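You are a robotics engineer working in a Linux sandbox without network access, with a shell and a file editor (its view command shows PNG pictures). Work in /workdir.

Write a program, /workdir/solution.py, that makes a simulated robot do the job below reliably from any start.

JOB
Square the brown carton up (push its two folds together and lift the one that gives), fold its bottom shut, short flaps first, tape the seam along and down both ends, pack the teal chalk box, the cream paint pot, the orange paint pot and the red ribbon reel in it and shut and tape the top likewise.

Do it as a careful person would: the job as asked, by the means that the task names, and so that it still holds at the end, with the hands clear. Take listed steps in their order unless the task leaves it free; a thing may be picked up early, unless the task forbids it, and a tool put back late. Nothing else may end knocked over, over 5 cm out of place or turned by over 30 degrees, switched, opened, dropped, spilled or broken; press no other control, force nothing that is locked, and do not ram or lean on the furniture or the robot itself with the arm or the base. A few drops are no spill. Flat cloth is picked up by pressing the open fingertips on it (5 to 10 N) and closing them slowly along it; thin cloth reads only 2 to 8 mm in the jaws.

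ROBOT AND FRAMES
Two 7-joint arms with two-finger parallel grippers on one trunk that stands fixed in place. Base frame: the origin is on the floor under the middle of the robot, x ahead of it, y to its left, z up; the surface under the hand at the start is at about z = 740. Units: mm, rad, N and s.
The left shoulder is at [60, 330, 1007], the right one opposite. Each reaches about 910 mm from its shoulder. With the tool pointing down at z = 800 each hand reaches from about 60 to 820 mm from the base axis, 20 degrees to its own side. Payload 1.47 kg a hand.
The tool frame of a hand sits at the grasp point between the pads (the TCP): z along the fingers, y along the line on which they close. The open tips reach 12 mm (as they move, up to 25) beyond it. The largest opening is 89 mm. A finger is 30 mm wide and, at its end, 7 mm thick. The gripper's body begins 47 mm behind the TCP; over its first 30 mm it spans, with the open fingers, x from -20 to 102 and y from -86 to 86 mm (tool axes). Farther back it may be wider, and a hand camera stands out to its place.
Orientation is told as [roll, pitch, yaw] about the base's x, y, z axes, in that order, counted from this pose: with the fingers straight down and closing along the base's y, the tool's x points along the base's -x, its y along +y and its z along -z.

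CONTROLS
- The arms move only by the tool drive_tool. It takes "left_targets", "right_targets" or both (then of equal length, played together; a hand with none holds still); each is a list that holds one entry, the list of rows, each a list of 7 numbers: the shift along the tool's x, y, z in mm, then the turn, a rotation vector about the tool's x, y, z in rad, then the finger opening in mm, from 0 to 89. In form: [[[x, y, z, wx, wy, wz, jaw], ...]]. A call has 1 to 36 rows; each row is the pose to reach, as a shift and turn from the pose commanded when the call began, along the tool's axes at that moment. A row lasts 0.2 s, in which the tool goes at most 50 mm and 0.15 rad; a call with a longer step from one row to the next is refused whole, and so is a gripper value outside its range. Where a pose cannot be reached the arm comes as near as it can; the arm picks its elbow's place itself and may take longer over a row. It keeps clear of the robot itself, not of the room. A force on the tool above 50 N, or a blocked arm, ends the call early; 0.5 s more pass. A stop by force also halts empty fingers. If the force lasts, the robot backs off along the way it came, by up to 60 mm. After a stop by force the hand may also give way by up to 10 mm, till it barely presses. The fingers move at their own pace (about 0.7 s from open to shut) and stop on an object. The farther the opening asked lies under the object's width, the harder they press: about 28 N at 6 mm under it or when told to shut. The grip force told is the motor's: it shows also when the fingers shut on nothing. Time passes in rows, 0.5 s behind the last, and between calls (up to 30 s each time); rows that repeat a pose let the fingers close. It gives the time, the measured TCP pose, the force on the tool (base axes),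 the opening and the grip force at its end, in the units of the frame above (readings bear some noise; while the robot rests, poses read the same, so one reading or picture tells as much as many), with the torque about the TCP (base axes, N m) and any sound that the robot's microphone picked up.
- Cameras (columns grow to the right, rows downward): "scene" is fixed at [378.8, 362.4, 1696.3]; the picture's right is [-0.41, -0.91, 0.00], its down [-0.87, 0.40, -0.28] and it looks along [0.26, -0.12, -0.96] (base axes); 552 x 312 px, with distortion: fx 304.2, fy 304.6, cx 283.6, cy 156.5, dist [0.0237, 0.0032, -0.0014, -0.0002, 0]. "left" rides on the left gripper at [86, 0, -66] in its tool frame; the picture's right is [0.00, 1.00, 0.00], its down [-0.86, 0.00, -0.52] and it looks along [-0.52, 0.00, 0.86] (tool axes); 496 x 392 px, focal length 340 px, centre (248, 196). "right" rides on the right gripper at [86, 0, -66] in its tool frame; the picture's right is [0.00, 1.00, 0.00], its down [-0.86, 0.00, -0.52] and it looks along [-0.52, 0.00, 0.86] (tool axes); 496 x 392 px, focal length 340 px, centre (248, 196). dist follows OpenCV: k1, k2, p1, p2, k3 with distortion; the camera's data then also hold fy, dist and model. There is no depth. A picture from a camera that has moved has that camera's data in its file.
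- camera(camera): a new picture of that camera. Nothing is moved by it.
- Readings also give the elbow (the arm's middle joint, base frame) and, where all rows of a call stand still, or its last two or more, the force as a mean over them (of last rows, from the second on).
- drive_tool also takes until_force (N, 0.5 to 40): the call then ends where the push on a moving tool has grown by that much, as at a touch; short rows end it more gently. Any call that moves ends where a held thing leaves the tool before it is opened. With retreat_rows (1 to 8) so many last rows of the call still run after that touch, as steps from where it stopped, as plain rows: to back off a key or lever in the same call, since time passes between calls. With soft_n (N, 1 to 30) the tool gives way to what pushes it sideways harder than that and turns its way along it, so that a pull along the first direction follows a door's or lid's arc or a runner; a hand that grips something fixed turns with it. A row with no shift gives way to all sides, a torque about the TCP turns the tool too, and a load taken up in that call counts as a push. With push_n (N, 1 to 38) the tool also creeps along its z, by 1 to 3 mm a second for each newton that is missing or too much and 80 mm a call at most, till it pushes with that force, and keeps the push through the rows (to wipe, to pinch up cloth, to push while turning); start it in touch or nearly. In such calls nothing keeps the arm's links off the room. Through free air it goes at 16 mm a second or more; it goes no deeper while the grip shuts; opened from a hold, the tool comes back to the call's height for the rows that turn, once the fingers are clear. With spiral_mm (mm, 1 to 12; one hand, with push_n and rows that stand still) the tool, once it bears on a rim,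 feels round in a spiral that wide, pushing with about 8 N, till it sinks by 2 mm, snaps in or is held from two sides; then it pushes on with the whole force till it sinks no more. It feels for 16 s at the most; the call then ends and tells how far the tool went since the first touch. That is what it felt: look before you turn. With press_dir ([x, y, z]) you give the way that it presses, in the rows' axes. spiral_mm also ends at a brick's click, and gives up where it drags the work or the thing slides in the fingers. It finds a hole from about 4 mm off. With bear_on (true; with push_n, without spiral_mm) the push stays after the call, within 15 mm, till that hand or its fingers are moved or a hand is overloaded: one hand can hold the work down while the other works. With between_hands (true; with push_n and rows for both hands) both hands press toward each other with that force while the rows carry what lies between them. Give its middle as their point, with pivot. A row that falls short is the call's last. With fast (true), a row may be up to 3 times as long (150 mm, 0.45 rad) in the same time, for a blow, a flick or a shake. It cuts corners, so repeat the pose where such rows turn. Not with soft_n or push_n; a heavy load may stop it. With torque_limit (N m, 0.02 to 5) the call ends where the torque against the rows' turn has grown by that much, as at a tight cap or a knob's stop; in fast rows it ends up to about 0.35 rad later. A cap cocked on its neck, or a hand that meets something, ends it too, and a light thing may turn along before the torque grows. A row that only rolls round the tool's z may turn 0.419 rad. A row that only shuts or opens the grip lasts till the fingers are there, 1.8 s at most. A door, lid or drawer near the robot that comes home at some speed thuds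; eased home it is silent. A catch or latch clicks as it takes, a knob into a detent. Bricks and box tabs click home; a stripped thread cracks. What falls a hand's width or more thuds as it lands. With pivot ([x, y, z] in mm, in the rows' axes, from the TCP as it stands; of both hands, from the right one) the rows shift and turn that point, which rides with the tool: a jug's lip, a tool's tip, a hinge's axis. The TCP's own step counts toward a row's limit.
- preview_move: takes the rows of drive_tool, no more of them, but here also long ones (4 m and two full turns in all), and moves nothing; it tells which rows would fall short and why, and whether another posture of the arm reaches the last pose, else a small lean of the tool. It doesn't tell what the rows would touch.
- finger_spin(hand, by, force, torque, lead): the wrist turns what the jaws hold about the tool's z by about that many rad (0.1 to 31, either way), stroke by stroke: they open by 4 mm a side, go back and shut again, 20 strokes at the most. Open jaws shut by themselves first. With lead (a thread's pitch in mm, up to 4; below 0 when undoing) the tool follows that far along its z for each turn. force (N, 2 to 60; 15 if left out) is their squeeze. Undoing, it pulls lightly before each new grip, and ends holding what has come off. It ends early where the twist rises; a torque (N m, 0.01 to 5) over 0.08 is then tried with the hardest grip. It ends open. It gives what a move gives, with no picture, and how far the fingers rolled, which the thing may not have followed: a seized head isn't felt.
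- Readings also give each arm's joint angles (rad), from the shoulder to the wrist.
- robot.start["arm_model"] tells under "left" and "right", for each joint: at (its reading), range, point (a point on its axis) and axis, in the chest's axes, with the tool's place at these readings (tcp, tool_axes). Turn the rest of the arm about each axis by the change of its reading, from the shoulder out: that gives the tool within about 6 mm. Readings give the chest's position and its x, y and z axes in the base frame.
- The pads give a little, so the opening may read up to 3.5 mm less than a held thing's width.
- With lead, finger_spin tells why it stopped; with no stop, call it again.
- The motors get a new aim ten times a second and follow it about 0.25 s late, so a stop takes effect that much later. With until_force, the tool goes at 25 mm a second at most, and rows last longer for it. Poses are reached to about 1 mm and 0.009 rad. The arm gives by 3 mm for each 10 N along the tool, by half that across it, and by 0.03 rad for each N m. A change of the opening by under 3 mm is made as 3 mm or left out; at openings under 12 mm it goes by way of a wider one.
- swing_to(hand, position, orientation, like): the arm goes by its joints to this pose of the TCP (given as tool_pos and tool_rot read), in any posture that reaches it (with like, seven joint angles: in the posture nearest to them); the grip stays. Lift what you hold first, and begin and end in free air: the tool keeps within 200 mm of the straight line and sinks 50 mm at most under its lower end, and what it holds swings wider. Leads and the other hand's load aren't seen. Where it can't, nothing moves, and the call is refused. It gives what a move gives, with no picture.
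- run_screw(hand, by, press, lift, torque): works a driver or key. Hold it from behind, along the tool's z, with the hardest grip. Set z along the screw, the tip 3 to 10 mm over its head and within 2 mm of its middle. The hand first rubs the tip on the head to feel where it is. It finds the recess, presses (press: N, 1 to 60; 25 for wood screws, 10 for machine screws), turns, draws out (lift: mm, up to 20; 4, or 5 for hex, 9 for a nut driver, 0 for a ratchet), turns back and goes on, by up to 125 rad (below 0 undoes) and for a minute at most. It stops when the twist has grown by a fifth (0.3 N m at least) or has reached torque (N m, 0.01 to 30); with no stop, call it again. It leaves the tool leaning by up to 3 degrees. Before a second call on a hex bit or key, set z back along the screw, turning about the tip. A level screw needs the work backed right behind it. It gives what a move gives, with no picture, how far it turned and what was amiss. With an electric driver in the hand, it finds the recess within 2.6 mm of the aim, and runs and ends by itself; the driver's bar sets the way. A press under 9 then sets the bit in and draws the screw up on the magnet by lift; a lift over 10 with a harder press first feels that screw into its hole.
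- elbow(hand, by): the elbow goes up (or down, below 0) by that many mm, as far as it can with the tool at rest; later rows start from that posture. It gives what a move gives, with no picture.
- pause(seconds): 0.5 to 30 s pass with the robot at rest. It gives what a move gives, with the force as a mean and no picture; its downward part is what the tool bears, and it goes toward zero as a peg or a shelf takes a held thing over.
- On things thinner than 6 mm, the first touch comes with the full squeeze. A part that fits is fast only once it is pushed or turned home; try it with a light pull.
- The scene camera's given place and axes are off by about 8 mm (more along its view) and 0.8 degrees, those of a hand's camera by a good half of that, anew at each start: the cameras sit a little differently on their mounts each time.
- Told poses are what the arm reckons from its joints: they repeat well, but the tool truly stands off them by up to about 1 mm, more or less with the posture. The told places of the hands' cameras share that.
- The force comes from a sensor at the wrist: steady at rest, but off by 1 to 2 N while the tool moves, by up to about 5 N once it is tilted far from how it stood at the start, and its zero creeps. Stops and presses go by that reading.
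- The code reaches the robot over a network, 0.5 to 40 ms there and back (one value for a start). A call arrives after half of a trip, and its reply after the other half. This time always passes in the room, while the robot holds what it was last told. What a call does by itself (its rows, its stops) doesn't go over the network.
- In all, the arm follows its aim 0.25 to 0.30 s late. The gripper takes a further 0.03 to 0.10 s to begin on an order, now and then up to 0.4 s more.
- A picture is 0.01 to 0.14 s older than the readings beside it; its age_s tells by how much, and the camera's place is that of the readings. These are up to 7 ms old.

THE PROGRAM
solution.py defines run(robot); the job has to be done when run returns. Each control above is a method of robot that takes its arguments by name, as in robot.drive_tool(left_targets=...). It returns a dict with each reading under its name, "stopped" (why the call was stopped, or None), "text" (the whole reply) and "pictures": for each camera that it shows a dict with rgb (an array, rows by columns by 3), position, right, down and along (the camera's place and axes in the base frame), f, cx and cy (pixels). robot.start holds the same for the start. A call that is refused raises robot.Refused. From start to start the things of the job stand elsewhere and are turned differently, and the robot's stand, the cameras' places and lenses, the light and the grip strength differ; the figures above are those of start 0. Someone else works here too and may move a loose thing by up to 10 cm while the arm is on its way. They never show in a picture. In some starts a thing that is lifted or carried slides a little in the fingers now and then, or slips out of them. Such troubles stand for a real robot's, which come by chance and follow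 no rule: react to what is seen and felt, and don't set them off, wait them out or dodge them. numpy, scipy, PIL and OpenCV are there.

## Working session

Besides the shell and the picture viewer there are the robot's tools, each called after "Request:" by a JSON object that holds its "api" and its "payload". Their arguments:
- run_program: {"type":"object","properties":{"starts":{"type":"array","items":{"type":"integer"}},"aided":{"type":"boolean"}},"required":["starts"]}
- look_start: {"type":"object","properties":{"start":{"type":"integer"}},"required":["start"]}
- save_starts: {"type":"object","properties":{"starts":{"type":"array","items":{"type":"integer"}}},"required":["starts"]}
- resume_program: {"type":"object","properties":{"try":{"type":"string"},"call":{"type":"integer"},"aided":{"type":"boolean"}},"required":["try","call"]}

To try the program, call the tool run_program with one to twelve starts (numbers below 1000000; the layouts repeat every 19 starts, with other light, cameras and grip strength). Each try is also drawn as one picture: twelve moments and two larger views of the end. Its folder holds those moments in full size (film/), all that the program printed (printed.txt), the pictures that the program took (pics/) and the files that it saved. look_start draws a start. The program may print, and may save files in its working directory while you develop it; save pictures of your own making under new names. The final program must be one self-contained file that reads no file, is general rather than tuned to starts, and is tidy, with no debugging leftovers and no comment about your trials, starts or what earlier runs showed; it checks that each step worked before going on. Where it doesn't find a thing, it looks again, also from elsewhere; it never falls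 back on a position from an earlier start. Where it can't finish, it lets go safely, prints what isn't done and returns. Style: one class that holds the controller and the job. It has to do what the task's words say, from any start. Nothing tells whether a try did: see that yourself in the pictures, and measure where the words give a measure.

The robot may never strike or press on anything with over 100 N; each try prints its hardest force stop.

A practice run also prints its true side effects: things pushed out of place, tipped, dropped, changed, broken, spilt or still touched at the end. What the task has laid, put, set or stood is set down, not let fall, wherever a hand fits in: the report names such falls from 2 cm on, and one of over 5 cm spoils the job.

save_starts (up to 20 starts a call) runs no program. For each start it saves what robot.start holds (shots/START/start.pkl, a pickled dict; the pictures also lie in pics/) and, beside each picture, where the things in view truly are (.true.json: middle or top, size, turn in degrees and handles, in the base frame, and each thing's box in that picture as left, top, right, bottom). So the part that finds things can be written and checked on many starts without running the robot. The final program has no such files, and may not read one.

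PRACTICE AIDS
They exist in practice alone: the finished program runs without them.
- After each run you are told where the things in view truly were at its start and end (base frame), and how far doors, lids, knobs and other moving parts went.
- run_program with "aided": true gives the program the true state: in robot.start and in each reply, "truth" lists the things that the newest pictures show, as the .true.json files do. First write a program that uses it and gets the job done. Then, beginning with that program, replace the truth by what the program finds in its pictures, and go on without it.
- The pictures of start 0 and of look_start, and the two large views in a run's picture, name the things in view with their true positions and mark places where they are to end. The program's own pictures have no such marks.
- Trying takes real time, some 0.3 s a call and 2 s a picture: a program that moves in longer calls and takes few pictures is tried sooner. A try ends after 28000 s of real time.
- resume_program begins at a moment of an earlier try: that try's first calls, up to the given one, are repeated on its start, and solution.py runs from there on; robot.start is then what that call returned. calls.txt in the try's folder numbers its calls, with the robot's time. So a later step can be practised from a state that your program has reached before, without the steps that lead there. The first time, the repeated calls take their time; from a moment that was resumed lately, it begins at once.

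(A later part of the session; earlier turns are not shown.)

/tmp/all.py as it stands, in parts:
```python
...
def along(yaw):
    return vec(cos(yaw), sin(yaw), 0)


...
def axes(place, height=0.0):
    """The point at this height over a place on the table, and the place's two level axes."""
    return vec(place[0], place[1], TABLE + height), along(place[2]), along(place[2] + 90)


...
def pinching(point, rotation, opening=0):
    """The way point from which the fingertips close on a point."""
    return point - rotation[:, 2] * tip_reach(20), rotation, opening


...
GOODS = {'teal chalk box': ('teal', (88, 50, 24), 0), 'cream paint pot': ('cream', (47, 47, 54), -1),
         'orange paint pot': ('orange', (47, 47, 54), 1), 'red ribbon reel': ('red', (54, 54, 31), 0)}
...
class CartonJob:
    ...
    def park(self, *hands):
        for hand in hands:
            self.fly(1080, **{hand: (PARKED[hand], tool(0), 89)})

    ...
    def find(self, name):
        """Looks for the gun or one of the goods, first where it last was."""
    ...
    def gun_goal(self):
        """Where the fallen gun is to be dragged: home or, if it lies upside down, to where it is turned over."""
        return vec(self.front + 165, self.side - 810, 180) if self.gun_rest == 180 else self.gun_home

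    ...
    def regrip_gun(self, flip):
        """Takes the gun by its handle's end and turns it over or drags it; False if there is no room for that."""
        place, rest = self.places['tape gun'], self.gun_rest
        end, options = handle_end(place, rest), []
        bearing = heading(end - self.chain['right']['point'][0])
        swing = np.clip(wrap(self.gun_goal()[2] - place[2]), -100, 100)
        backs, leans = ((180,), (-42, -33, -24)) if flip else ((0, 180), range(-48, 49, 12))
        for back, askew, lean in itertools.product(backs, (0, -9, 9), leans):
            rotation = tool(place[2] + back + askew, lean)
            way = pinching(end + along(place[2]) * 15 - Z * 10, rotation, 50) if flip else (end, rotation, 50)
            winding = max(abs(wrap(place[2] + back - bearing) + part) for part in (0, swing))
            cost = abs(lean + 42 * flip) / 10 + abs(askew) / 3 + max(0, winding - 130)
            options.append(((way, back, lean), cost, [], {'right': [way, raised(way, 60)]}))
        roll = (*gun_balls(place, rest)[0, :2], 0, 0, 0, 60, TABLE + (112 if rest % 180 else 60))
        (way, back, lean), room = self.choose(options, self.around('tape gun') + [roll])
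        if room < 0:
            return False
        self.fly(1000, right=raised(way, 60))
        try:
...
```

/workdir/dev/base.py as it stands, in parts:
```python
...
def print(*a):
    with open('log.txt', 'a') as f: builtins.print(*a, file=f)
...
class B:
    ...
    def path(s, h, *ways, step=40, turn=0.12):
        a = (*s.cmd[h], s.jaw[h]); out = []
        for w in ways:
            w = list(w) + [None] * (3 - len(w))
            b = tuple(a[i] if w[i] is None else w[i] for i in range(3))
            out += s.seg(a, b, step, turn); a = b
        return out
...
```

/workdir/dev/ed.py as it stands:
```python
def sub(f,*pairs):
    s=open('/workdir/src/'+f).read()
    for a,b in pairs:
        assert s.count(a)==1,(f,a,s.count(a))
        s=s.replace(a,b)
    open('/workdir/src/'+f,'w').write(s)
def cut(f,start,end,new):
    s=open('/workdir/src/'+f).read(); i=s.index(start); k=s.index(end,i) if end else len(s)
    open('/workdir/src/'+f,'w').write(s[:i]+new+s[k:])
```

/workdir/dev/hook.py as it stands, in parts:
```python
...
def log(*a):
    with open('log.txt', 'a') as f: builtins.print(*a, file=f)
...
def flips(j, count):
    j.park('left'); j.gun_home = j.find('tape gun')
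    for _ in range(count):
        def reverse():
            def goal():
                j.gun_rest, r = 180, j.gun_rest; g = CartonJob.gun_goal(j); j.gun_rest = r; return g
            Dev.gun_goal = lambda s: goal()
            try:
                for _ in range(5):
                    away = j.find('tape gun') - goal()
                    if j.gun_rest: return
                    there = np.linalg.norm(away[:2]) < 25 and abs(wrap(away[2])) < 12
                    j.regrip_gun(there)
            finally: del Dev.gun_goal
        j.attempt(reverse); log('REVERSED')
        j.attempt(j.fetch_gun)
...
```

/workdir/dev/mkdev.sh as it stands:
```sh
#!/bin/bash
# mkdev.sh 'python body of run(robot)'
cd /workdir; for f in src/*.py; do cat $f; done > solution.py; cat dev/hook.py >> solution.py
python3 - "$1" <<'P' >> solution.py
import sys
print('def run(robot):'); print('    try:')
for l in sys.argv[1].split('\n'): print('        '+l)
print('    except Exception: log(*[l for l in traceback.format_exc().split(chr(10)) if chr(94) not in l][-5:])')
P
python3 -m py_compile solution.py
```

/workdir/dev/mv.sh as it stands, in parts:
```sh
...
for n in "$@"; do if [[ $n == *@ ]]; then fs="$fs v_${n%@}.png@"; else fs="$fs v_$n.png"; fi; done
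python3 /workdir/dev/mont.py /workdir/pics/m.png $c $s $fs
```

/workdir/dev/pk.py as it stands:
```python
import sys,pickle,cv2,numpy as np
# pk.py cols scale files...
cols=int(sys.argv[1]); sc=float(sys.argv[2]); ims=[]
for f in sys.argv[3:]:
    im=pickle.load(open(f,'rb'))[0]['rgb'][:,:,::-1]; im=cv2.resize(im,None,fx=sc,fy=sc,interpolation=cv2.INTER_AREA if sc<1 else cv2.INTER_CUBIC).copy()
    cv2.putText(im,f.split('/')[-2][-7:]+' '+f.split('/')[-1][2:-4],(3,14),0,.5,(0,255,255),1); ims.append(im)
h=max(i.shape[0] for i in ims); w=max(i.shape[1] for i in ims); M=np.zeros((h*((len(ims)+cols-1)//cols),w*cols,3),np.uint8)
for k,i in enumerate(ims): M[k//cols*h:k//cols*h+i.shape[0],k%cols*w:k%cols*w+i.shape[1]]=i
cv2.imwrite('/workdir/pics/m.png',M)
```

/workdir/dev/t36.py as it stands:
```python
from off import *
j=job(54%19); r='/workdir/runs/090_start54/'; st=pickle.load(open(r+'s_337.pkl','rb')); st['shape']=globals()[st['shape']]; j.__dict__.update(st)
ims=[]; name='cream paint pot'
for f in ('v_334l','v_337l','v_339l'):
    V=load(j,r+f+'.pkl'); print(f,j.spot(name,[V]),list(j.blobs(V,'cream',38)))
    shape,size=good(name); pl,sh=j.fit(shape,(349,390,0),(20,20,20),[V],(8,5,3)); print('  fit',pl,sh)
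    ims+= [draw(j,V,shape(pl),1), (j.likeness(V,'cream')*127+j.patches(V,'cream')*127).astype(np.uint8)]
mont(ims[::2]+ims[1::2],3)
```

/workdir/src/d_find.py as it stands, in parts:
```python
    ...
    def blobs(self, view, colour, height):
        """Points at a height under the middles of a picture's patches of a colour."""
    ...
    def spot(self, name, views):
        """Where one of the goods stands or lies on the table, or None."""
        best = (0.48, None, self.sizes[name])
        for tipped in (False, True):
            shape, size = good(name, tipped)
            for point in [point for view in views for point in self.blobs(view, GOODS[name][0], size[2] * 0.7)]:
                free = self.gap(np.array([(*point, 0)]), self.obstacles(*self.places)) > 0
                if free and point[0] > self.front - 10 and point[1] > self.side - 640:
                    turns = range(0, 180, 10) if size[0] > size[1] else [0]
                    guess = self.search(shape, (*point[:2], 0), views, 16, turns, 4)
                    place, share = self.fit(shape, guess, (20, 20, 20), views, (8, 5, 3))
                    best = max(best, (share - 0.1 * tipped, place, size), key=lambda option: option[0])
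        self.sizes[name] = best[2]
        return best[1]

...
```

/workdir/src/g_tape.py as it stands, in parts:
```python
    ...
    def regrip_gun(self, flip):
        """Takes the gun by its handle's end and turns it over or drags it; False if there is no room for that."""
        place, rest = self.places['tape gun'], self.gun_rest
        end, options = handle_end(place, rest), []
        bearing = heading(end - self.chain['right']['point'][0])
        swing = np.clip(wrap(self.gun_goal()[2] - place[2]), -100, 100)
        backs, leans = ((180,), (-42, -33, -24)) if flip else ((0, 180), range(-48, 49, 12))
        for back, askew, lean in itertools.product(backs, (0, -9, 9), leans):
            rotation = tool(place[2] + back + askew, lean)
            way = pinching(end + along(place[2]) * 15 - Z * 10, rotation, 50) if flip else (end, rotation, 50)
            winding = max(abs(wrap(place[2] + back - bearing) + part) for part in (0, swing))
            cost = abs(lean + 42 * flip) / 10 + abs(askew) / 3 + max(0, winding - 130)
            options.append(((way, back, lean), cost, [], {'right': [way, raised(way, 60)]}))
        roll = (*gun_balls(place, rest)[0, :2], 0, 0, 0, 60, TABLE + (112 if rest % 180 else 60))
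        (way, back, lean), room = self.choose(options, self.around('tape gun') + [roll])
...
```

View /workdir/pics/m.png

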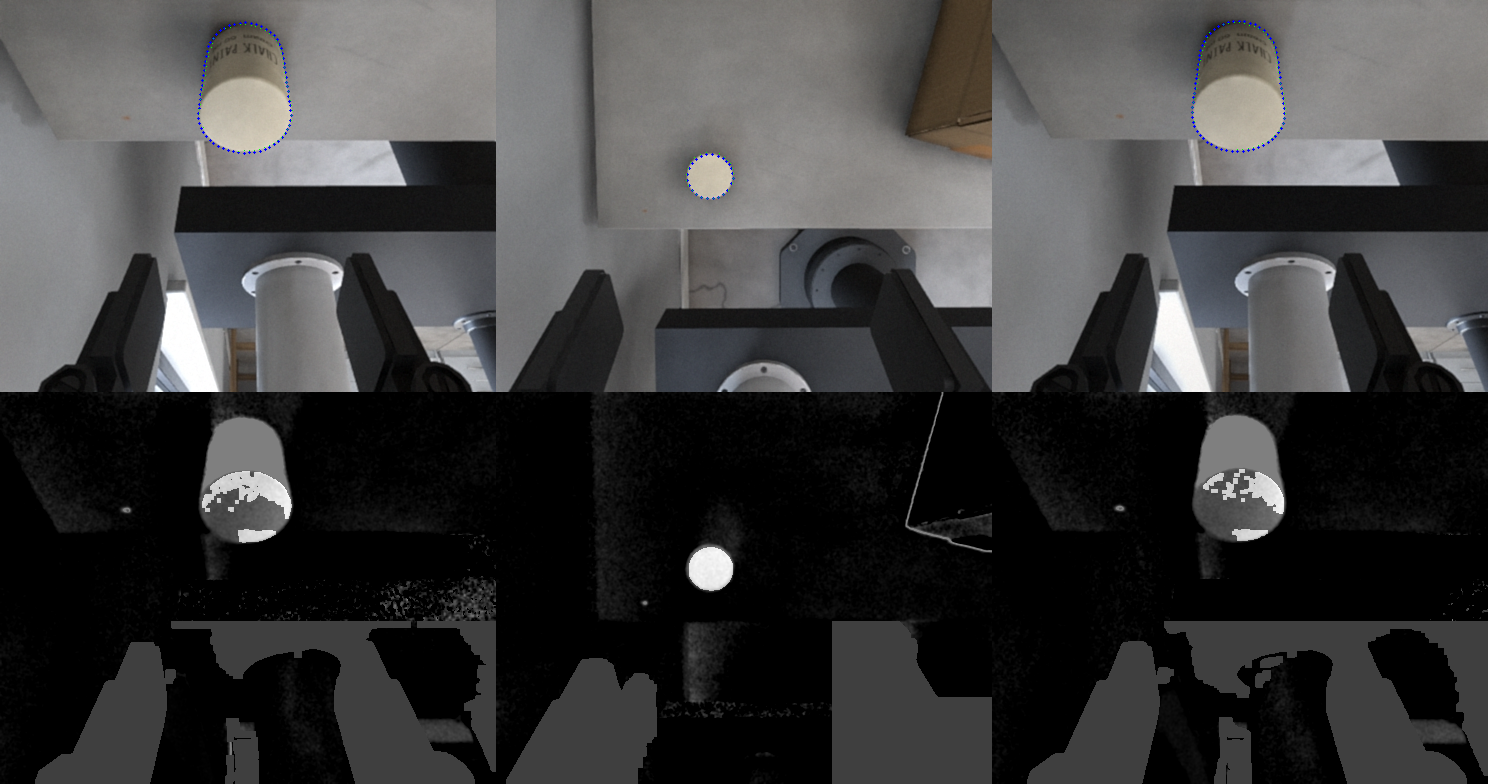

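```bash
cd /workdir && cat > /tmp/e.py <<'E'
import sys; sys.path.insert(0,'/workdir/dev')
from ed import *
sub('d_find.py',('''            for point in [point for view in views for point in self.blobs(view, GOODS[name][0], size[2] * 0.7)]:
''','''            points = [point for view in views for point in self.blobs(view, GOODS[name][0], size[2] * 0.7)]
            if self.places.get(name) is not None:
                points.append(axes(self.places[name], size[2] * 0.7)[0])
            for point in points:
'''))
sub('g_tape.py',("((180,), (-42, -33, -24))","((180,), range(-42, 0, 9))"))
E
python3 /tmp/e.py; cd dev; python3 t36.py; cd ..; dev/mkdev.sh "j=resumed(robot,'090_start49',206); trace2(j); j.attempt(j.fetch_gun); flips(j,2)"
```

```text
v_334l [348.1 388.7 -12.5] []
  fit [348.1 388.7 -12.6] 0.6901408450704225
v_337l [347.8 388.    0.2] [array([343.8, 390.4, 778. ])]
  fit [347.9 388.1   0.8] 0.68
v_339l [347.8 388.8 -11.7] []
  fit [348.  388.8 -12.1] 0.6956521739130435
```

Request:
{"api": "resume_program", "payload": {"try": "090_start49", "call": 206, "aided": true}}

```text
start 49: the program ran to its end; ended at 1453 s after 586 calls; force stops 0; side effects: none; picture: runs/091_start49/film.png
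truly, at the start (base frame, mm): brown carton middle [635.0, 150.0, 742.0], turned -90.0 degrees; teal chalk box middle [574.0, 448.0, 752.0], turned -136.0 degrees; brown carton inside top [593.0, 150.0, 818.0], turned -90.0 degrees; cream paint pot middle [720.0, 313.0, 767.0], turned 111.0 degrees; orange paint pot middle [801.0, 269.0, 767.0], turned -42.0 degrees; red ribbon reel middle [821.0, 410.0, 755.0], turned -167.0 degrees; brown carton back bottom flap middle [549.0, 0.0, 751.0], turned to 0.0 degrees (shut 90.0, open 0.0); brown carton back wall middle [635.0, 0.0, 751.0], turned to 178.0 degrees (shut 90.0, open 0.0); brown carton left bottom flap middle [553.0, 185.0, 748.0], turned to 0.0 degrees (shut 90.0, open 0.0); brown carton front bottom flap middle [549.0, 150.0, 742.0], turned to 0.0 degrees (shut 90.0, open 0.0); brown carton back top flap middle [721.0, 0.0, 751.0], turned to 0.0 degrees (shut 90.0, open 0.0); brown carton left wall middle [635.0, 185.0, 748.0], turned to 2.0 degrees (shut 90.0, open 0.0); brown carton front top flap middle [721.0, 150.0, 742.0], turned to 0.0 degrees (shut 90.0, open 0.0); red tape gun middle [669.0, -246.0, 769.0], turned 10.0 degrees; brown carton left top flap middle [717.0, 185.0, 748.0], turned to 0.0 degrees (shut 90.0, open 0.0)
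truly, at the end (base frame, mm): brown carton middle [544.0, 3.0, 864.0], turned -6.0 degrees; teal chalk box middle [574.0, 448.0, 752.0], turned -136.0 degrees; cream paint pot middle [720.0, 313.0, 767.0], turned 111.0 degrees; orange paint pot middle [801.0, 269.0, 767.0], turned -42.0 degrees; red ribbon reel middle [821.0, 410.0, 755.0], turned -167.0 degrees; brown carton right bottom flap middle [626.0, 72.0, 910.0], turned to 87.0 degrees (shut 90.0, open 0.0); brown carton right wall middle [664.0, 68.0, 864.0], turned to 89.9 degrees (shut 90.0, open 0.0); brown carton front bottom flap middle [548.0, 33.0, 936.0], turned to 50.8 degrees (shut 90.0, open 0.0); brown carton back bottom flap middle [558.0, 127.0, 936.0], turned to 50.7 degrees (shut 90.0, open 0.0); brown carton right top flap middle [664.0, 68.0, 782.0], turned to -0.0 degrees (shut 90.0, open 0.0); brown carton back wall middle [561.0, 156.0, 864.0], turned to 90.1 degrees (shut 90.0, open 0.0); brown carton left bottom flap middle [479.0, 87.0, 910.0], turned to 87.0 degrees (shut 90.0, open 0.0); carton leaflet middle [974.0, 75.0, 873.0], turned -90.0 degrees; brown carton front top flap middle [545.0, 4.0, 778.0], turned to 1.2 degrees (shut 90.0, open 0.0); brown carton left wall middle [441.0, 91.0, 864.0], turned to 89.9 degrees (shut 90.0, open 0.0); brown carton back top flap middle [561.0, 156.0, 778.0], turned to 0.1 degrees (shut 90.0, open 0.0)
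truly, parts that move: brown carton back bottom flap turns from 90 (shut) to 0 (open) degrees: 0 at the start, 0 to 90.3 on the way, 50.7 at the end; brown carton back wall turns from 90 (shut) to 0 (open) degrees: 178 at the start, 45.1 to 178 on the way, 90.1 at the end; brown carton left bottom flap turns from 90 (shut) to 0 (open) degrees: 0 at the start, 0 to 91.1 on the way, 87 at the end; brown carton front bottom flap turns from 90 (shut) to 0 (open) degrees: 0 at the start, 0 to 90.3 on the way, 50.8 at the end; brown carton back top flap turns from 90 (shut) to 0 (open) degrees: 0 at the start, 0 to 1.2 on the way, 0.1 at the end; brown carton left wall turns from 90 (shut) to 0 (open) degrees: 2 at the start, 2 to 134.9 on the way, 89.9 at the end; brown carton front top flap turns from 90 (shut) to 0 (open) degrees: 0 at the start, -0.7 to 1.5 on the way, 1.2 at the end; brown carton left top flap turns from 90 (shut) to 0 (open) degrees: 0 at the start, 0 to 0 on the way, 0 at the end
```

```bash
cd /workdir; sed -E 's/ [a-z][BTW]=[-0-9]+//g; s/array//; s/ +/ /g; s/C\[.*//' runs/091_start49/log.txt | cut -c1-150 | head -60
```

```text
#208 find tape gun [ 602. -293.6 179.9] tap[-2 -2 0] 180 (([ 604, -292, 767]), 180.0, 174)
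#210 find tape gun [ 602.4 -292.5 179.6] tap[-2 -1 0] 180 (([ 604, -291, 767]), 180.0, 176)
 m z45 al -103 ac -25 rho -87 tips [(-88, -1), (-116, 1)] tilt 176 F[1 0 1] w22.0 [ 3 10 -4 12 4 12 -1]
 #215 STOP flip_gun<regrip_gun stopped in row 22 (right hand): the held thing left the tool; the commanded pose is now th
 m z162 al -69 ac -140 rho -88 tips [(-54, -115), (-82, -114)] tilt 176 F[0 0 0] w20.0 [ 3 7 -4 12 3 13 -1]
#217 flip_gun RAISED Slipped('the tape gun slipped out of the hand') 0.08 0.03 
#219 let_go
#223 find_carton standing_tube [553.5 79. -6.4 90.1 90. 100.7] [0.71, 0.4, 0.37, 0.68, 0.71, 0.71, 0.4, 0.37, 0.68, 0.71] 
#225 find tape gun [ 608.5 -313.7 176.2] tap[-1 0 0] 180 (([ 610, -314, 767]), 176.0, 176)
#227 find tape gun [ 608.2 -314. 176.2] tap[-2 0 0] 180 (([ 610, -314, 767]), 176.0, 176)
#254 drag_gun 180 (([ 594, -286, 769]), -180.0, 179) 
#258 find tape gun [ 593.3 -287.6 180.2] tap[-2 -1 0] 180 (([ 595, -287, 767]), -180.0, 176)
#260 find tape gun [ 593.1 -287.7 180.2] tap[-2 -1 0] 180 (([ 595, -287, 767]), -180.0, 176)
 m z45 al -108 ac -25 rho -79 tips [(-90, -4), (-117, 2)] tilt 176 F[0 0 1] w22.0 [ 1 11 0 8 1 15 0]
 m z161 al -120 ac -25 rho -49 tips [(-93, -15), (-114, 3)] tilt 154 F[ 0 0 -1] w22.0 [ 1 9 0 9 0 16 0]
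 m z162 al -120 ac -24 rho -48 tips [(-92, -15), (-113, 4)] tilt 154 F[ 0 0 -1] w22.0 [ 1 9 0 9 0 16 0]
 m z214 al -119 ac -25 rho -49 tips [(-93, -15), (-114, 3)] tilt 139 F[ 0 0 -4] w22.0 [ 1 6 -1 12 0 13 0]
 m z253 al -120 ac -24 rho -48 tips [(-93, -14), (-113, 4)] tilt 124 F[ 0 0 -3] w22.0 [ 1 3 -1 16 0 9 0]
 m z275 al -119 ac -24 rho -49 tips [(-92, -15), (-113, 4)] tilt 110 F[ 0 0 -4] w22.0 [ 1 2 -1 19 0 6 1]
 m z290 al -119 ac -25 rho -49 tips [(-92, -15), (-113, 3)] tilt 75 F[ 0 0 -3] w22.0 [ 11 3 -12 23 -5 -5 7]
 m z259 al -119 ac -25 rho -50 tips [(-93, -15), (-114, 3)] tilt 74 F[0 0 0] w22.0 [ 10 4 -12 23 -4 -6 7]
 m z257 al -119 ac -24 rho -49 tips [(-92, -15), (-113, 4)] tilt 73 F[1 0 3] w22.0 [ 13 3 -14 26 -3 -7 5]
 m z253 al -124 ac -21 rho -26 tips [(-95, -22), (-107, 3)] tilt 68 F[-1 0 9] w22.0 [ 29 2 -29 26 -3 -1 4]
 m z228 al -127 ac -11 rho 8 tips [(-104, -28), (-100, 0)] tilt 52 F[-1 0 4] w22.0 [ 29 3 -29 25 1 4 0]
 m z197 al -126 ac 0 rho 40 tips [(-116, -26), (-98, -5)] tilt 40 F[0 0 2] w22.0 [ 26 2 -26 24 1 8 0]
 m z177 al -123 ac 5 rho 55 tips [(-120, -23), (-97, -8)] tilt 34 F[-1 0 2] w22.0 [ 26 1 -25 23 0 9 0]
 m z66 al -113 ac 9 rho 82 tips [(-124, -18), (-96, -14)] tilt 6 F[-1 0 1] w22.0 [ 25 -2 -25 24 -2 6 2]
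 m z52 al -113 ac 10 rho 86 tips [(-125, -16), (-97, -14)] tilt 3 F[-1 0 1] w22.0 [ 25 -2 -25 24 -3 6 3]
#278 flip_gun 180 (([ 609, -286, 777]), 0.0, 3) 
#287 find tape gun [ 607.9 -290.4 1.2] tap[0 0 0] 0 (([ 608, -290, 769]), 1.0, 0)
#289 find tape gun [ 607.6 -290.1 1.1] tap[0 0 0] 0 (([ 608, -290, 769]), 1.0, 0)
#316 drag_gun 0 (([ 670, -246, 774]), 10.0, 2) 
#320 find tape gun [ 667.6 -249.2 8.8] tap[0 0 0] 0 (([ 668, -249, 769]), 9.0, 0)
#322 find tape gun [ 667.6 -249.2 8.7] tap[0 0 0] 0 (([ 668, -249, 769]), 9.0, 0)
#322 fetch_gun 0 (([ 668, -249, 769]), 9.0, 0) 
#325 find tape gun [ 667.6 -249.2 8.7] tap[0 0 0] 0 (([ 668, -249, 769]), 9.0, 0)
#327 find tape gun [ 667.9 -249.2 8.8] tap[0 0 0] 0 (([ 668, -249, 769]), 9.0, 0)
#346 drag_gun 0 (([ 656, -240, 774]), 109.0, 2) 
#350 find tape gun [ 657.4 -239.7 109.8] tap[-1 1 0] 0 (([ 658, -241, 769]), 110.0, 0)
#377 drag_gun 0 (([ 593, -286, 771]), 180.0, 1) 
#381 find tape gun [ 592.4 -284. 179.7] tap[-2 1 0] 0 (([ 594, -285, 769]), 180.0, 0)
 m z44 al -110 ac -16 rho -75 tips [(-90, 5), (-117, 12)] tilt 0 F[ 0 -1 0] w22.0 [-1 12 3 8 -3 15 2]
 m z161 al -119 ac -12 rho -47 tips [(-92, -3), (-112, 16)] tilt 28 F[ 0 0 -2] w22.0 [-1 9 4 8 -3 17 2]
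 m z161 al -119 ac -11 rho -46 tips [(-92, -3), (-112, 16)] tilt 28 F[ 1 -1 -1] w22.0 [-1 9 4 8 -3 17 2]
 m z214 al -119 ac -12 rho -47 tips [(-92, -3), (-112, 16)] tilt 42 F[ 0 0 -5] w22.0 [-2 7 4 12 -3 13 2]
 m z252 al -120 ac -12 rho -47 tips [(-92, -3), (-113, 16)] tilt 57 F[ 0 0 -4] w22.0 [-3 4 5 16 -3 10 3]
 m z275 al -119 ac -12 rho -48 tips [(-92, -3), (-112, 16)] tilt 72 F[ 0 0 -4] w22.0 [-3 2 5 19 -3 6 3]
 m z290 al -119 ac -11 rho -47 tips [(-92, -3), (-113, 16)] tilt 107 F[ 0 0 -4] w22.0 [ -2 1 2 20 -25 1 25]
 m z261 al -120 ac -11 rho -47 tips [(-92, -3), (-113, 16)] tilt 108 F[ 0 0 -2] w22.0 [ -2 1 3 20 -26 2 26]
 m z259 al -119 ac -12 rho -47 tips [(-92, -3), (-112, 16)] tilt 109 F[ 1 -1 3] w22.0 [ -2 0 3 22 -28 2 28]
 m z254 al -124 ac -6 rho -23 tips [(-96, -9), (-107, 16)] tilt 115 F[0 0 6] w22.0 [-2 -2 2 25 -9 0 10]
 m z229 al -125 ac 4 rho 10 tips [(-103, -14), (-98, 13)] tilt 129 F[1 0 2] w22.0 [ 3 -2 -2 25 -3 4 4]
 m z197 al -121 ac 13 rho 41 tips [(-111, -14), (-93, 7)] tilt 141 F[-1 -1 2] w22.0 [ 3 -2 -2 24 -1 8 2]
 m z177 al -117 ac 16 rho 56 tips [(-114, -12), (-91, 3)] tilt 147 F[0 0 2] w22.0 [ 3 0 -2 22 0 9 1]
 m z66 al -107 ac 19 rho 84 tips [(-118, -7), (-91, -4)] tilt 175 F[ 0 -1 0] w22.0 [ 3 2 -2 24 1 6 1]
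 m z53 al -105 ac 20 rho 88 tips [(-118, -6), (-90, -5)] tilt 178 F[0 0 1] w22.0 [ 3 2 -2 24 1 6 1]
#399 flip_gun 0 (([ 602, -285, 771]), 0.0, 178) 
#405 find tape gun [ 594.9 -280.1 0.6] tap[0 2 0] 180 (([ 595, -282, 767]), 1.0, 176)
REVERSED
#407 find tape gun [ 594.5 -280.5 0.4] tap[ 0 2 -1] 180 (([ 595, -282, 767]), 1.0, 176)
```

```bash
cd /workdir && sed -E 's/ [a-z][BTW]=[-0-9]+//g; s/array//; s/ +/ /g; s/C\[.*//' runs/091_start49/log.txt | cut -c1-130 | tail -n +61 | awk '!/^ m/ || (++k%14<3)' | head -50
```

```text
#409 find tape gun [ 594.9 -280.1 0.5] tap[0 2 0] 180 (([ 595, -282, 767]), 1.0, 176)
#428 drag_gun 180 (([ 596, -240, 769]), 101.0, 180) 
#432 find tape gun [ 593.7 -238.5 100.3] tap[-2 2 -1] 180 (([ 596, -240, 769]), 101.0, 180)
#434 find tape gun [ 593.9 -238.4 100.3] tap[-2 2 -1] 180 (([ 596, -240, 769]), 101.0, 180)
#461 drag_gun 180 (([ 593, -286, 770]), 180.0, 178) 
#467 find tape gun [ 596.1 -288.2 180. ] tap[-2 0 0] 180 (([ 598, -288, 767]), -180.0, 176)
#469 find tape gun [ 596.1 -288. -180. ] tap[-2 0 0] 180 (([ 598, -288, 767]), -180.0, 176)
 m z45 al -109 ac -25 rho -79 tips [(-90, -4), (-117, 2)] tilt 176 F[1 0 0] w22.0 [ 0 12 0 7 0 15 0]
 m z162 al -119 ac -24 rho -48 tips [(-92, -15), (-113, 4)] tilt 154 F[ 1 0 -2] w22.0 [ 0 9 0 8 0 17 0]
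 m z65 al -112 ac 11 rho 83 tips [(-123, -16), (-95, -12)] tilt 6 F[0 0 1] w22.0 [ 8 10 -12 18 -21 -11 24]
 m z52 al -111 ac 11 rho 86 tips [(-123, -15), (-95, -13)] tilt 3 F[0 0 0] w22.0 [ 8 10 -12 18 -21 -11 24]
#487 flip_gun 180 (([ 612, -287, 776]), 0.0, 3) 
 #491 UNWIND right [ 9 9 -13 17 -22 -13 24] [ 2 -5 0 21 0 15 1]
#493 find tape gun [ 610.8 -289.7 0.5] tap[ 0 -1 0] 0 (([ 611, -289, 769]), 1.0, 0)
#495 find tape gun [ 610.8 -289.6 0.5] tap[ 0 -1 -1] 0 (([ 611, -289, 769]), 1.0, 0)
#522 drag_gun 0 (([ 668, -250, 774]), 8.0, 2) 
#526 find tape gun [ 665.7 -253.1 7.5] tap[0 0 0] 0 (([ 666, -253, 769]), 8.0, 0)
#528 find tape gun [ 666.1 -253.1 7.5] tap[0 0 0] 0 (([ 666, -253, 769]), 8.0, 0)
#528 fetch_gun 0 (([ 666, -253, 769]), 8.0, 0) 
#530 find tape gun [ 666.2 -253.1 7.6] tap[0 0 0] 0 (([ 666, -253, 769]), 8.0, 0)
#549 drag_gun 0 (([ 654, -241, 774]), 108.0, 2) 
#553 find tape gun [ 655.4 -241.4 107.3] tap[-1 2 0] 0 (([ 656, -243, 769]), 107.0, 0)
#580 drag_gun 0 (([ 591, -287, 771]), 180.0, 1) 
#585 find tape gun [ 590.4 -285.2 -179.8] tap[-2 1 0] 0 (([ 592, -286, 769]), -180.0, 0)
 m z45 al -110 ac -16 rho -75 tips [(-90, 4), (-117, 12)] tilt 0 F[1 0 0] w22.0 [ 0 11 2 8 -1 15 1]
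 m z176 al -116 ac 16 rho 56 tips [(-114, -13), (-91, 3)] tilt 147 F[2 0 1] w22.0 [ 5 -1 -3 23 0 9 2]
 m z65 al -106 ac 19 rho 84 tips [(-117, -7), (-89, -5)] tilt 175 F[1 0 1] w22.0 [ 4 2 -3 24 1 6 1]
 m z51 al -105 ac 18 rho 88 tips [(-118, -7), (-90, -6)] tilt 179 F[1 0 1] w22.0 [ 4 2 -3 24 1 6 1]
#603 flip_gun 0 (([ 598, -284, 770]), 0.0, 179) 
#625 find RAISED Unfinished("the tape gun wasn't found") 0.09 0.03 
#625 let_go
#628 find_carton standing_tube [551.9 79.2 -6.8 89.1 90. 99.1] [0.68, 0.35, 0.38, 0.65, 0.7, 0.68, 0.35, 0.38, 0.65, 0.7] 
#649 find RAISED Unfinished("the tape gun wasn't found") 0.07 0.02 
#649 let_go
#652 find_carton standing_tube [552.9 78.9 -6.4 90.2 90. 101.4] [0.7, 0.37, 0.35, 0.66, 0.7, 0.7, 0.37, 0.35, 0.66, 0.7] 
#673 find RAISED Unfinished("the tape gun wasn't found") 0.03 0.03 
#673 let_go
#676 find_carton standing_tube [551.9 79.8 -7.5 89.4 84.9 53.2] [0.66, 0.37, 0.35, 0.7, 0.7, 0.66, 0.37, 0.35, 0.7, 0.7] 
#696 find RAISED Unfinished("the tape gun wasn't found") 0.08 0.02 
#696 let_go
#700 find_carton standing_tube [553.1 78.9 -6.4 90. 90. 99.7] [0.65, 0.36, 0.33, 0.63, 0.69, 0.65, 0.36, 0.33, 0.63, 0.69] 
#720 find RAISED Unfinished("the tape gun wasn't found") 0.07 0.03 
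#720 let_go
#723 find_carton standing_tube [552.4 78.7 -6.9 89.8 86. 52.2] [0.65, 0.26, 0.34, 0.66, 0.65, 0.65, 0.26, 0.34, 0.66, 0.65] 
#744 find RAISED Unfinished("the tape gun wasn't found") 0.09 0.04 
#744 let_go
#747 find_carton standing_tube [552.1 79.1 -7. 89.6 86. 52.9] [0.69, 0.26, 0.34, 0.69, 0.69, 0.69, 0.26, 0.34, 0.69, 0.69] 
#768 find RAISED Unfinished("the tape gun wasn't found") 0.10 0.04 
#768 let_go
#771 find_carton standing_tube [553.4 78.5 -6.5 90.3 90. 95.5] [0.63, 0.37, 0.33, 0.62, 0.65, 0.63, 0.37, 0.33, 0.62, 0.65] 
```

```bash
cd /workdir && ls runs/091_start49/v_6[01]* | tr '\n' ' '; python3 dev/pk.py 3 0.8 $(ls runs/091_start49/v_6[01]*r.pkl | head -6)
```

```text
runs/091_start49/v_607r.pkl runs/091_start49/v_609r.pkl runs/091_start49/v_611r.pkl runs/091_start49/v_613r.pkl runs/091_start49/v_615r.pkl runs/091_start49/v_617r.pkl runs/091_start49/v_619r.pkl 
```

View /workdir/pics/m.png

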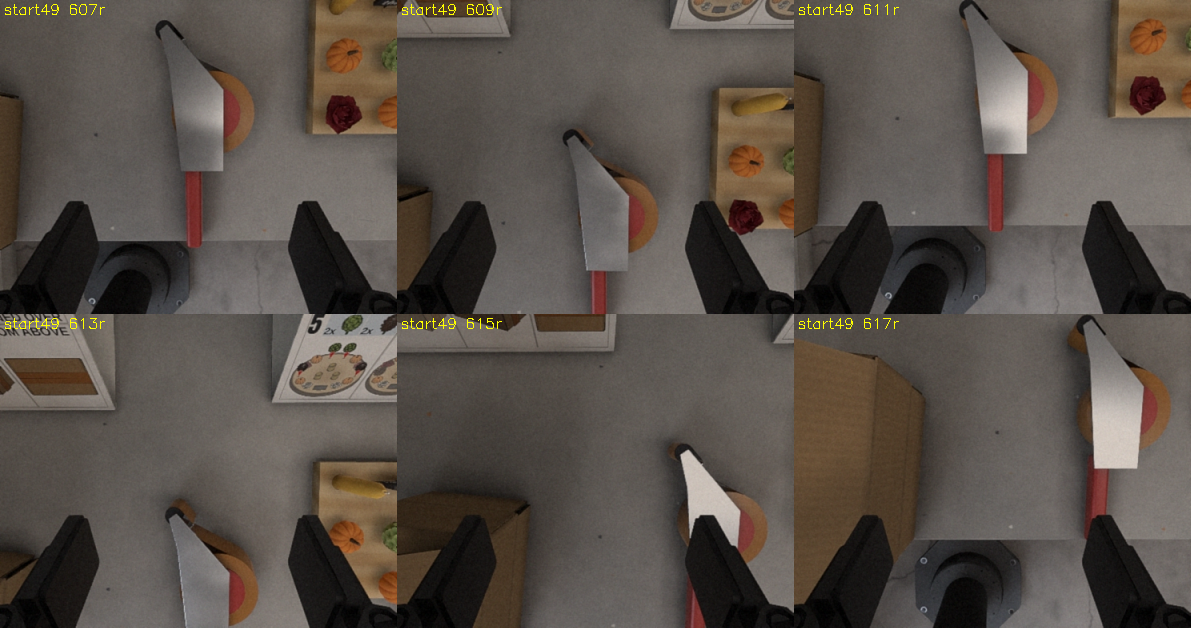

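```bash
cd /workdir && cat > /tmp/e.py <<'E'
import sys; sys.path.insert(0,'/workdir/dev')
from ed import *
sub('g_tape.py',("""            way = pinching(end + along(place[2]) * 15 - Z * 10, rotation, 50) if flip else (end, rotation, 50)
""","""            pinch = end + along(place[2]) * 15 - Z * (17 + lean / 6)
            way = pinching(pinch, rotation, 50) if flip else (end, rotation, 50)
"""),("self.front + 165, self.side - 810","self.front + 160, self.side - 810"))
s=open('/workdir/dev/hook.py').read()
s=s.replace("""    j.park('left'); j.gun_home = j.find('tape gun')
    for _ in range(count):
""","""    j.park('left'); home = j.find('tape gun')
    for _ in range(count):
        j.gun_home = home
""")
open('/workdir/dev/hook.py','w').write(s)
E
python3 /tmp/e.py; cat src/*.py > /tmp/all.py; awk 'length>120' /tmp/all.py | wc -l; awk 'length>120 {print FILENAME":"FNR": "length}' src/*.py | tr '\n' ' '; python3 -m pyflakes /tmp/all.py; python3 - <<'E'
import re,ast
s=open('/tmp/all.py').read()
names=set(re.findall(r'def (\w+)',s))|set(re.findall(r'\b([A-Z][A-Z_]{2,})\b',s))|set(re.findall(r'self\.(\w+)',s))
print([n for n in names if len(re.findall(r'\b'+n+r'\b',s))<2])
E
```

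```text
20
src/b_motion.py:102: 122 src/b_motion.py:103: 123 src/c_eyes.py:9: 122 src/c_eyes.py:46: 121 src/c_eyes.py:157: 121 src/d_find.py:41: 124 src/d_find.py:43: 124 src/d_find.py:120: 127 src/d_find.py:225: 122 src/e_square.py:172: 122 src/e_square.py:208: 121 src/f_flaps.py:22: 124 src/g_tape.py:14: 121 src/g_tape.py:118: 122 src/g_tape.py:212: 124 src/g_tape.py:229: 122 src/g_tape.py:274: 122 src/g_tape.py:289: 130 src/h_pack.py:76: 127 src/h_pack.py:91: 130 ['INTER_LINEAR', 'MORPH_OPEN', '__init__', 'TCP']
python3.13: No module named pyflakes
```

```bash
cd /workdir && python3 - <<'E'
import glob,re
n=0
for f in sorted(glob.glob('runs/0[6-9]*/log.txt')):
    for l in open(f):
        m=re.match(r'#\d+ survey \[(.*?)\] (\S+) (\S+) \((.*?)\)',l)
        if m:
            n+=1; fr,si=float(m[2]),float(m[3]); lf=[float(x) for x in re.findall(r'-?[\d.]+',m[4].replace('np.float64',''))]
            if si==450 or fr!=round(fr) or abs(lf[0]-fr-375)<.01: print(f,l[:100])
print(n)
E
awk 'length>120 {print FILENAME":"FNR": "$0}' src/*.py; grep -n "475\|Slipped" src/*.py
```

```text
69
src/b_motion.py:102:         for fifth, last in ((0, roll), (-1.7, -2), (1.7, 2), (-1.7, 1), (1.7, -1)) if np.linalg.norm(wrist) < 780 else ():
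src/b_motion.py:103:             q = self.refine(hand, position, rotation, vec(math.radians(heading(wrist)) * sense, 0.1, 0, 2, fifth, 1, last))
src/c_eyes.py:9:         red, green, blue = np.log(cv2.GaussianBlur(picture['rgb'].astype(np.float32), (0, 0), 0.8) + 6).transpose(2, 0, 1)
src/c_eyes.py:46:             view[colour] = np.nan_to_num(np.clip(like * (view['tint'][..., 2] > -1.7), 0, 1), nan=0.5).astype(np.float32)
src/c_eyes.py:157:                                     for body, own in shape((*guess[:2], guess[2] + angle, *guess[3:])) if own == colour])
src/d_find.py:41:             views = self.look(right=(vec(x, -120, 1090), tool(-90), 89)) + self.look(left=(vec(x, 220, 1090), tool(90), 89))
src/d_find.py:43:             guesses = [self.search(flat_blank, (x, 50, yaw), views, 240, range(0, 45, 5), 15) for yaw in range(-180, 0, 45)]
src/d_find.py:120:             guesses += [(handle + along(yaw + back) * 90 - turn(Z, yaw + back) @ turn(X, rest) @ (0, -17, 0), yaw + back, rest)
src/d_find.py:225:         """The value of the option (value, cost, balls, {hand: way points}) with most room for its cost, and that room."""
src/e_square.py:172:             cost = abs(place[0] - 510) / 25 + abs(place[1] - 45) / 25 + abs(place[2] + 14) / 2 + abs(floor @ v - 175) / 20
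src/e_square.py:208:         """Takes the carton between both hands from start to end, (x, y, z, yaw), and tips its far side down by angle."""
src/f_flaps.py:22:             return top - v * WIDTH / 2 - u * 84 + edge - palm_frame(-v, 30) @ vec(2, 0, tip_reach(0)), palm_frame(-v, 30), 0
src/g_tape.py:14:         tipping = [(lifted + arm - arms[0] - drawn * k / 7, tool(place[2], 20 - 5 * k), 0) for k, arm in enumerate(arms)]
src/g_tape.py:118:         pivots = itertools.product(max(self.front + 70, 430) + np.arange(0, 181, 30), self.side - np.arange(690, 841, 25))
src/g_tape.py:212:             self.ensure(self.move('right', *ways, step=step, spin=spin, rest=3, **options), "the tape gun didn't get along")
src/g_tape.py:229:         roll(*((s + ds, h, 88) for ds, h in ((0.5, 0.6), (1.5, 4), (2.2, 7), (1.3, 9), (-1.4, 10.5), (-5.5, 11))), step=4)
src/g_tape.py:274:         self.shown = [max(self.covered(view, 'orange', top + np.outer(range(-100, 101, 10), u)) for view in views + ends)]
src/g_tape.py:289:         self.ensure(self.fly(1000, 0.6, right=self.roller_way(145, -45, 88, -130)), "the tape gun can't be brought to the carton")
src/h_pack.py:76:         hidden = {name: grid[self.sample(self.patches(view, colour), pixels, 0) > 0] for name, (colour, _, _) in GOODS.items()}
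src/h_pack.py:91:         self.ensure(self.fly(1000, 0.8, left=(vec(*way[0][:2], 1000), way[1], 0)), f"the {name} can't be brought over the carton")
src/b_motion.py:6:class Slipped(Unfinished):
src/b_motion.py:202:                raise Slipped(f'the {name} slipped out of the hand')
src/b_motion.py:318:        return (self.side or 475) + 10 - (self.arm_balls('left', q) @ (0, 1, 0, 1)).max()
src/d_find.py:10:        way = viewpoint(vec(min(x, 820), min(y, (self.side or 475) - 170), TABLE), distance=distance)
```

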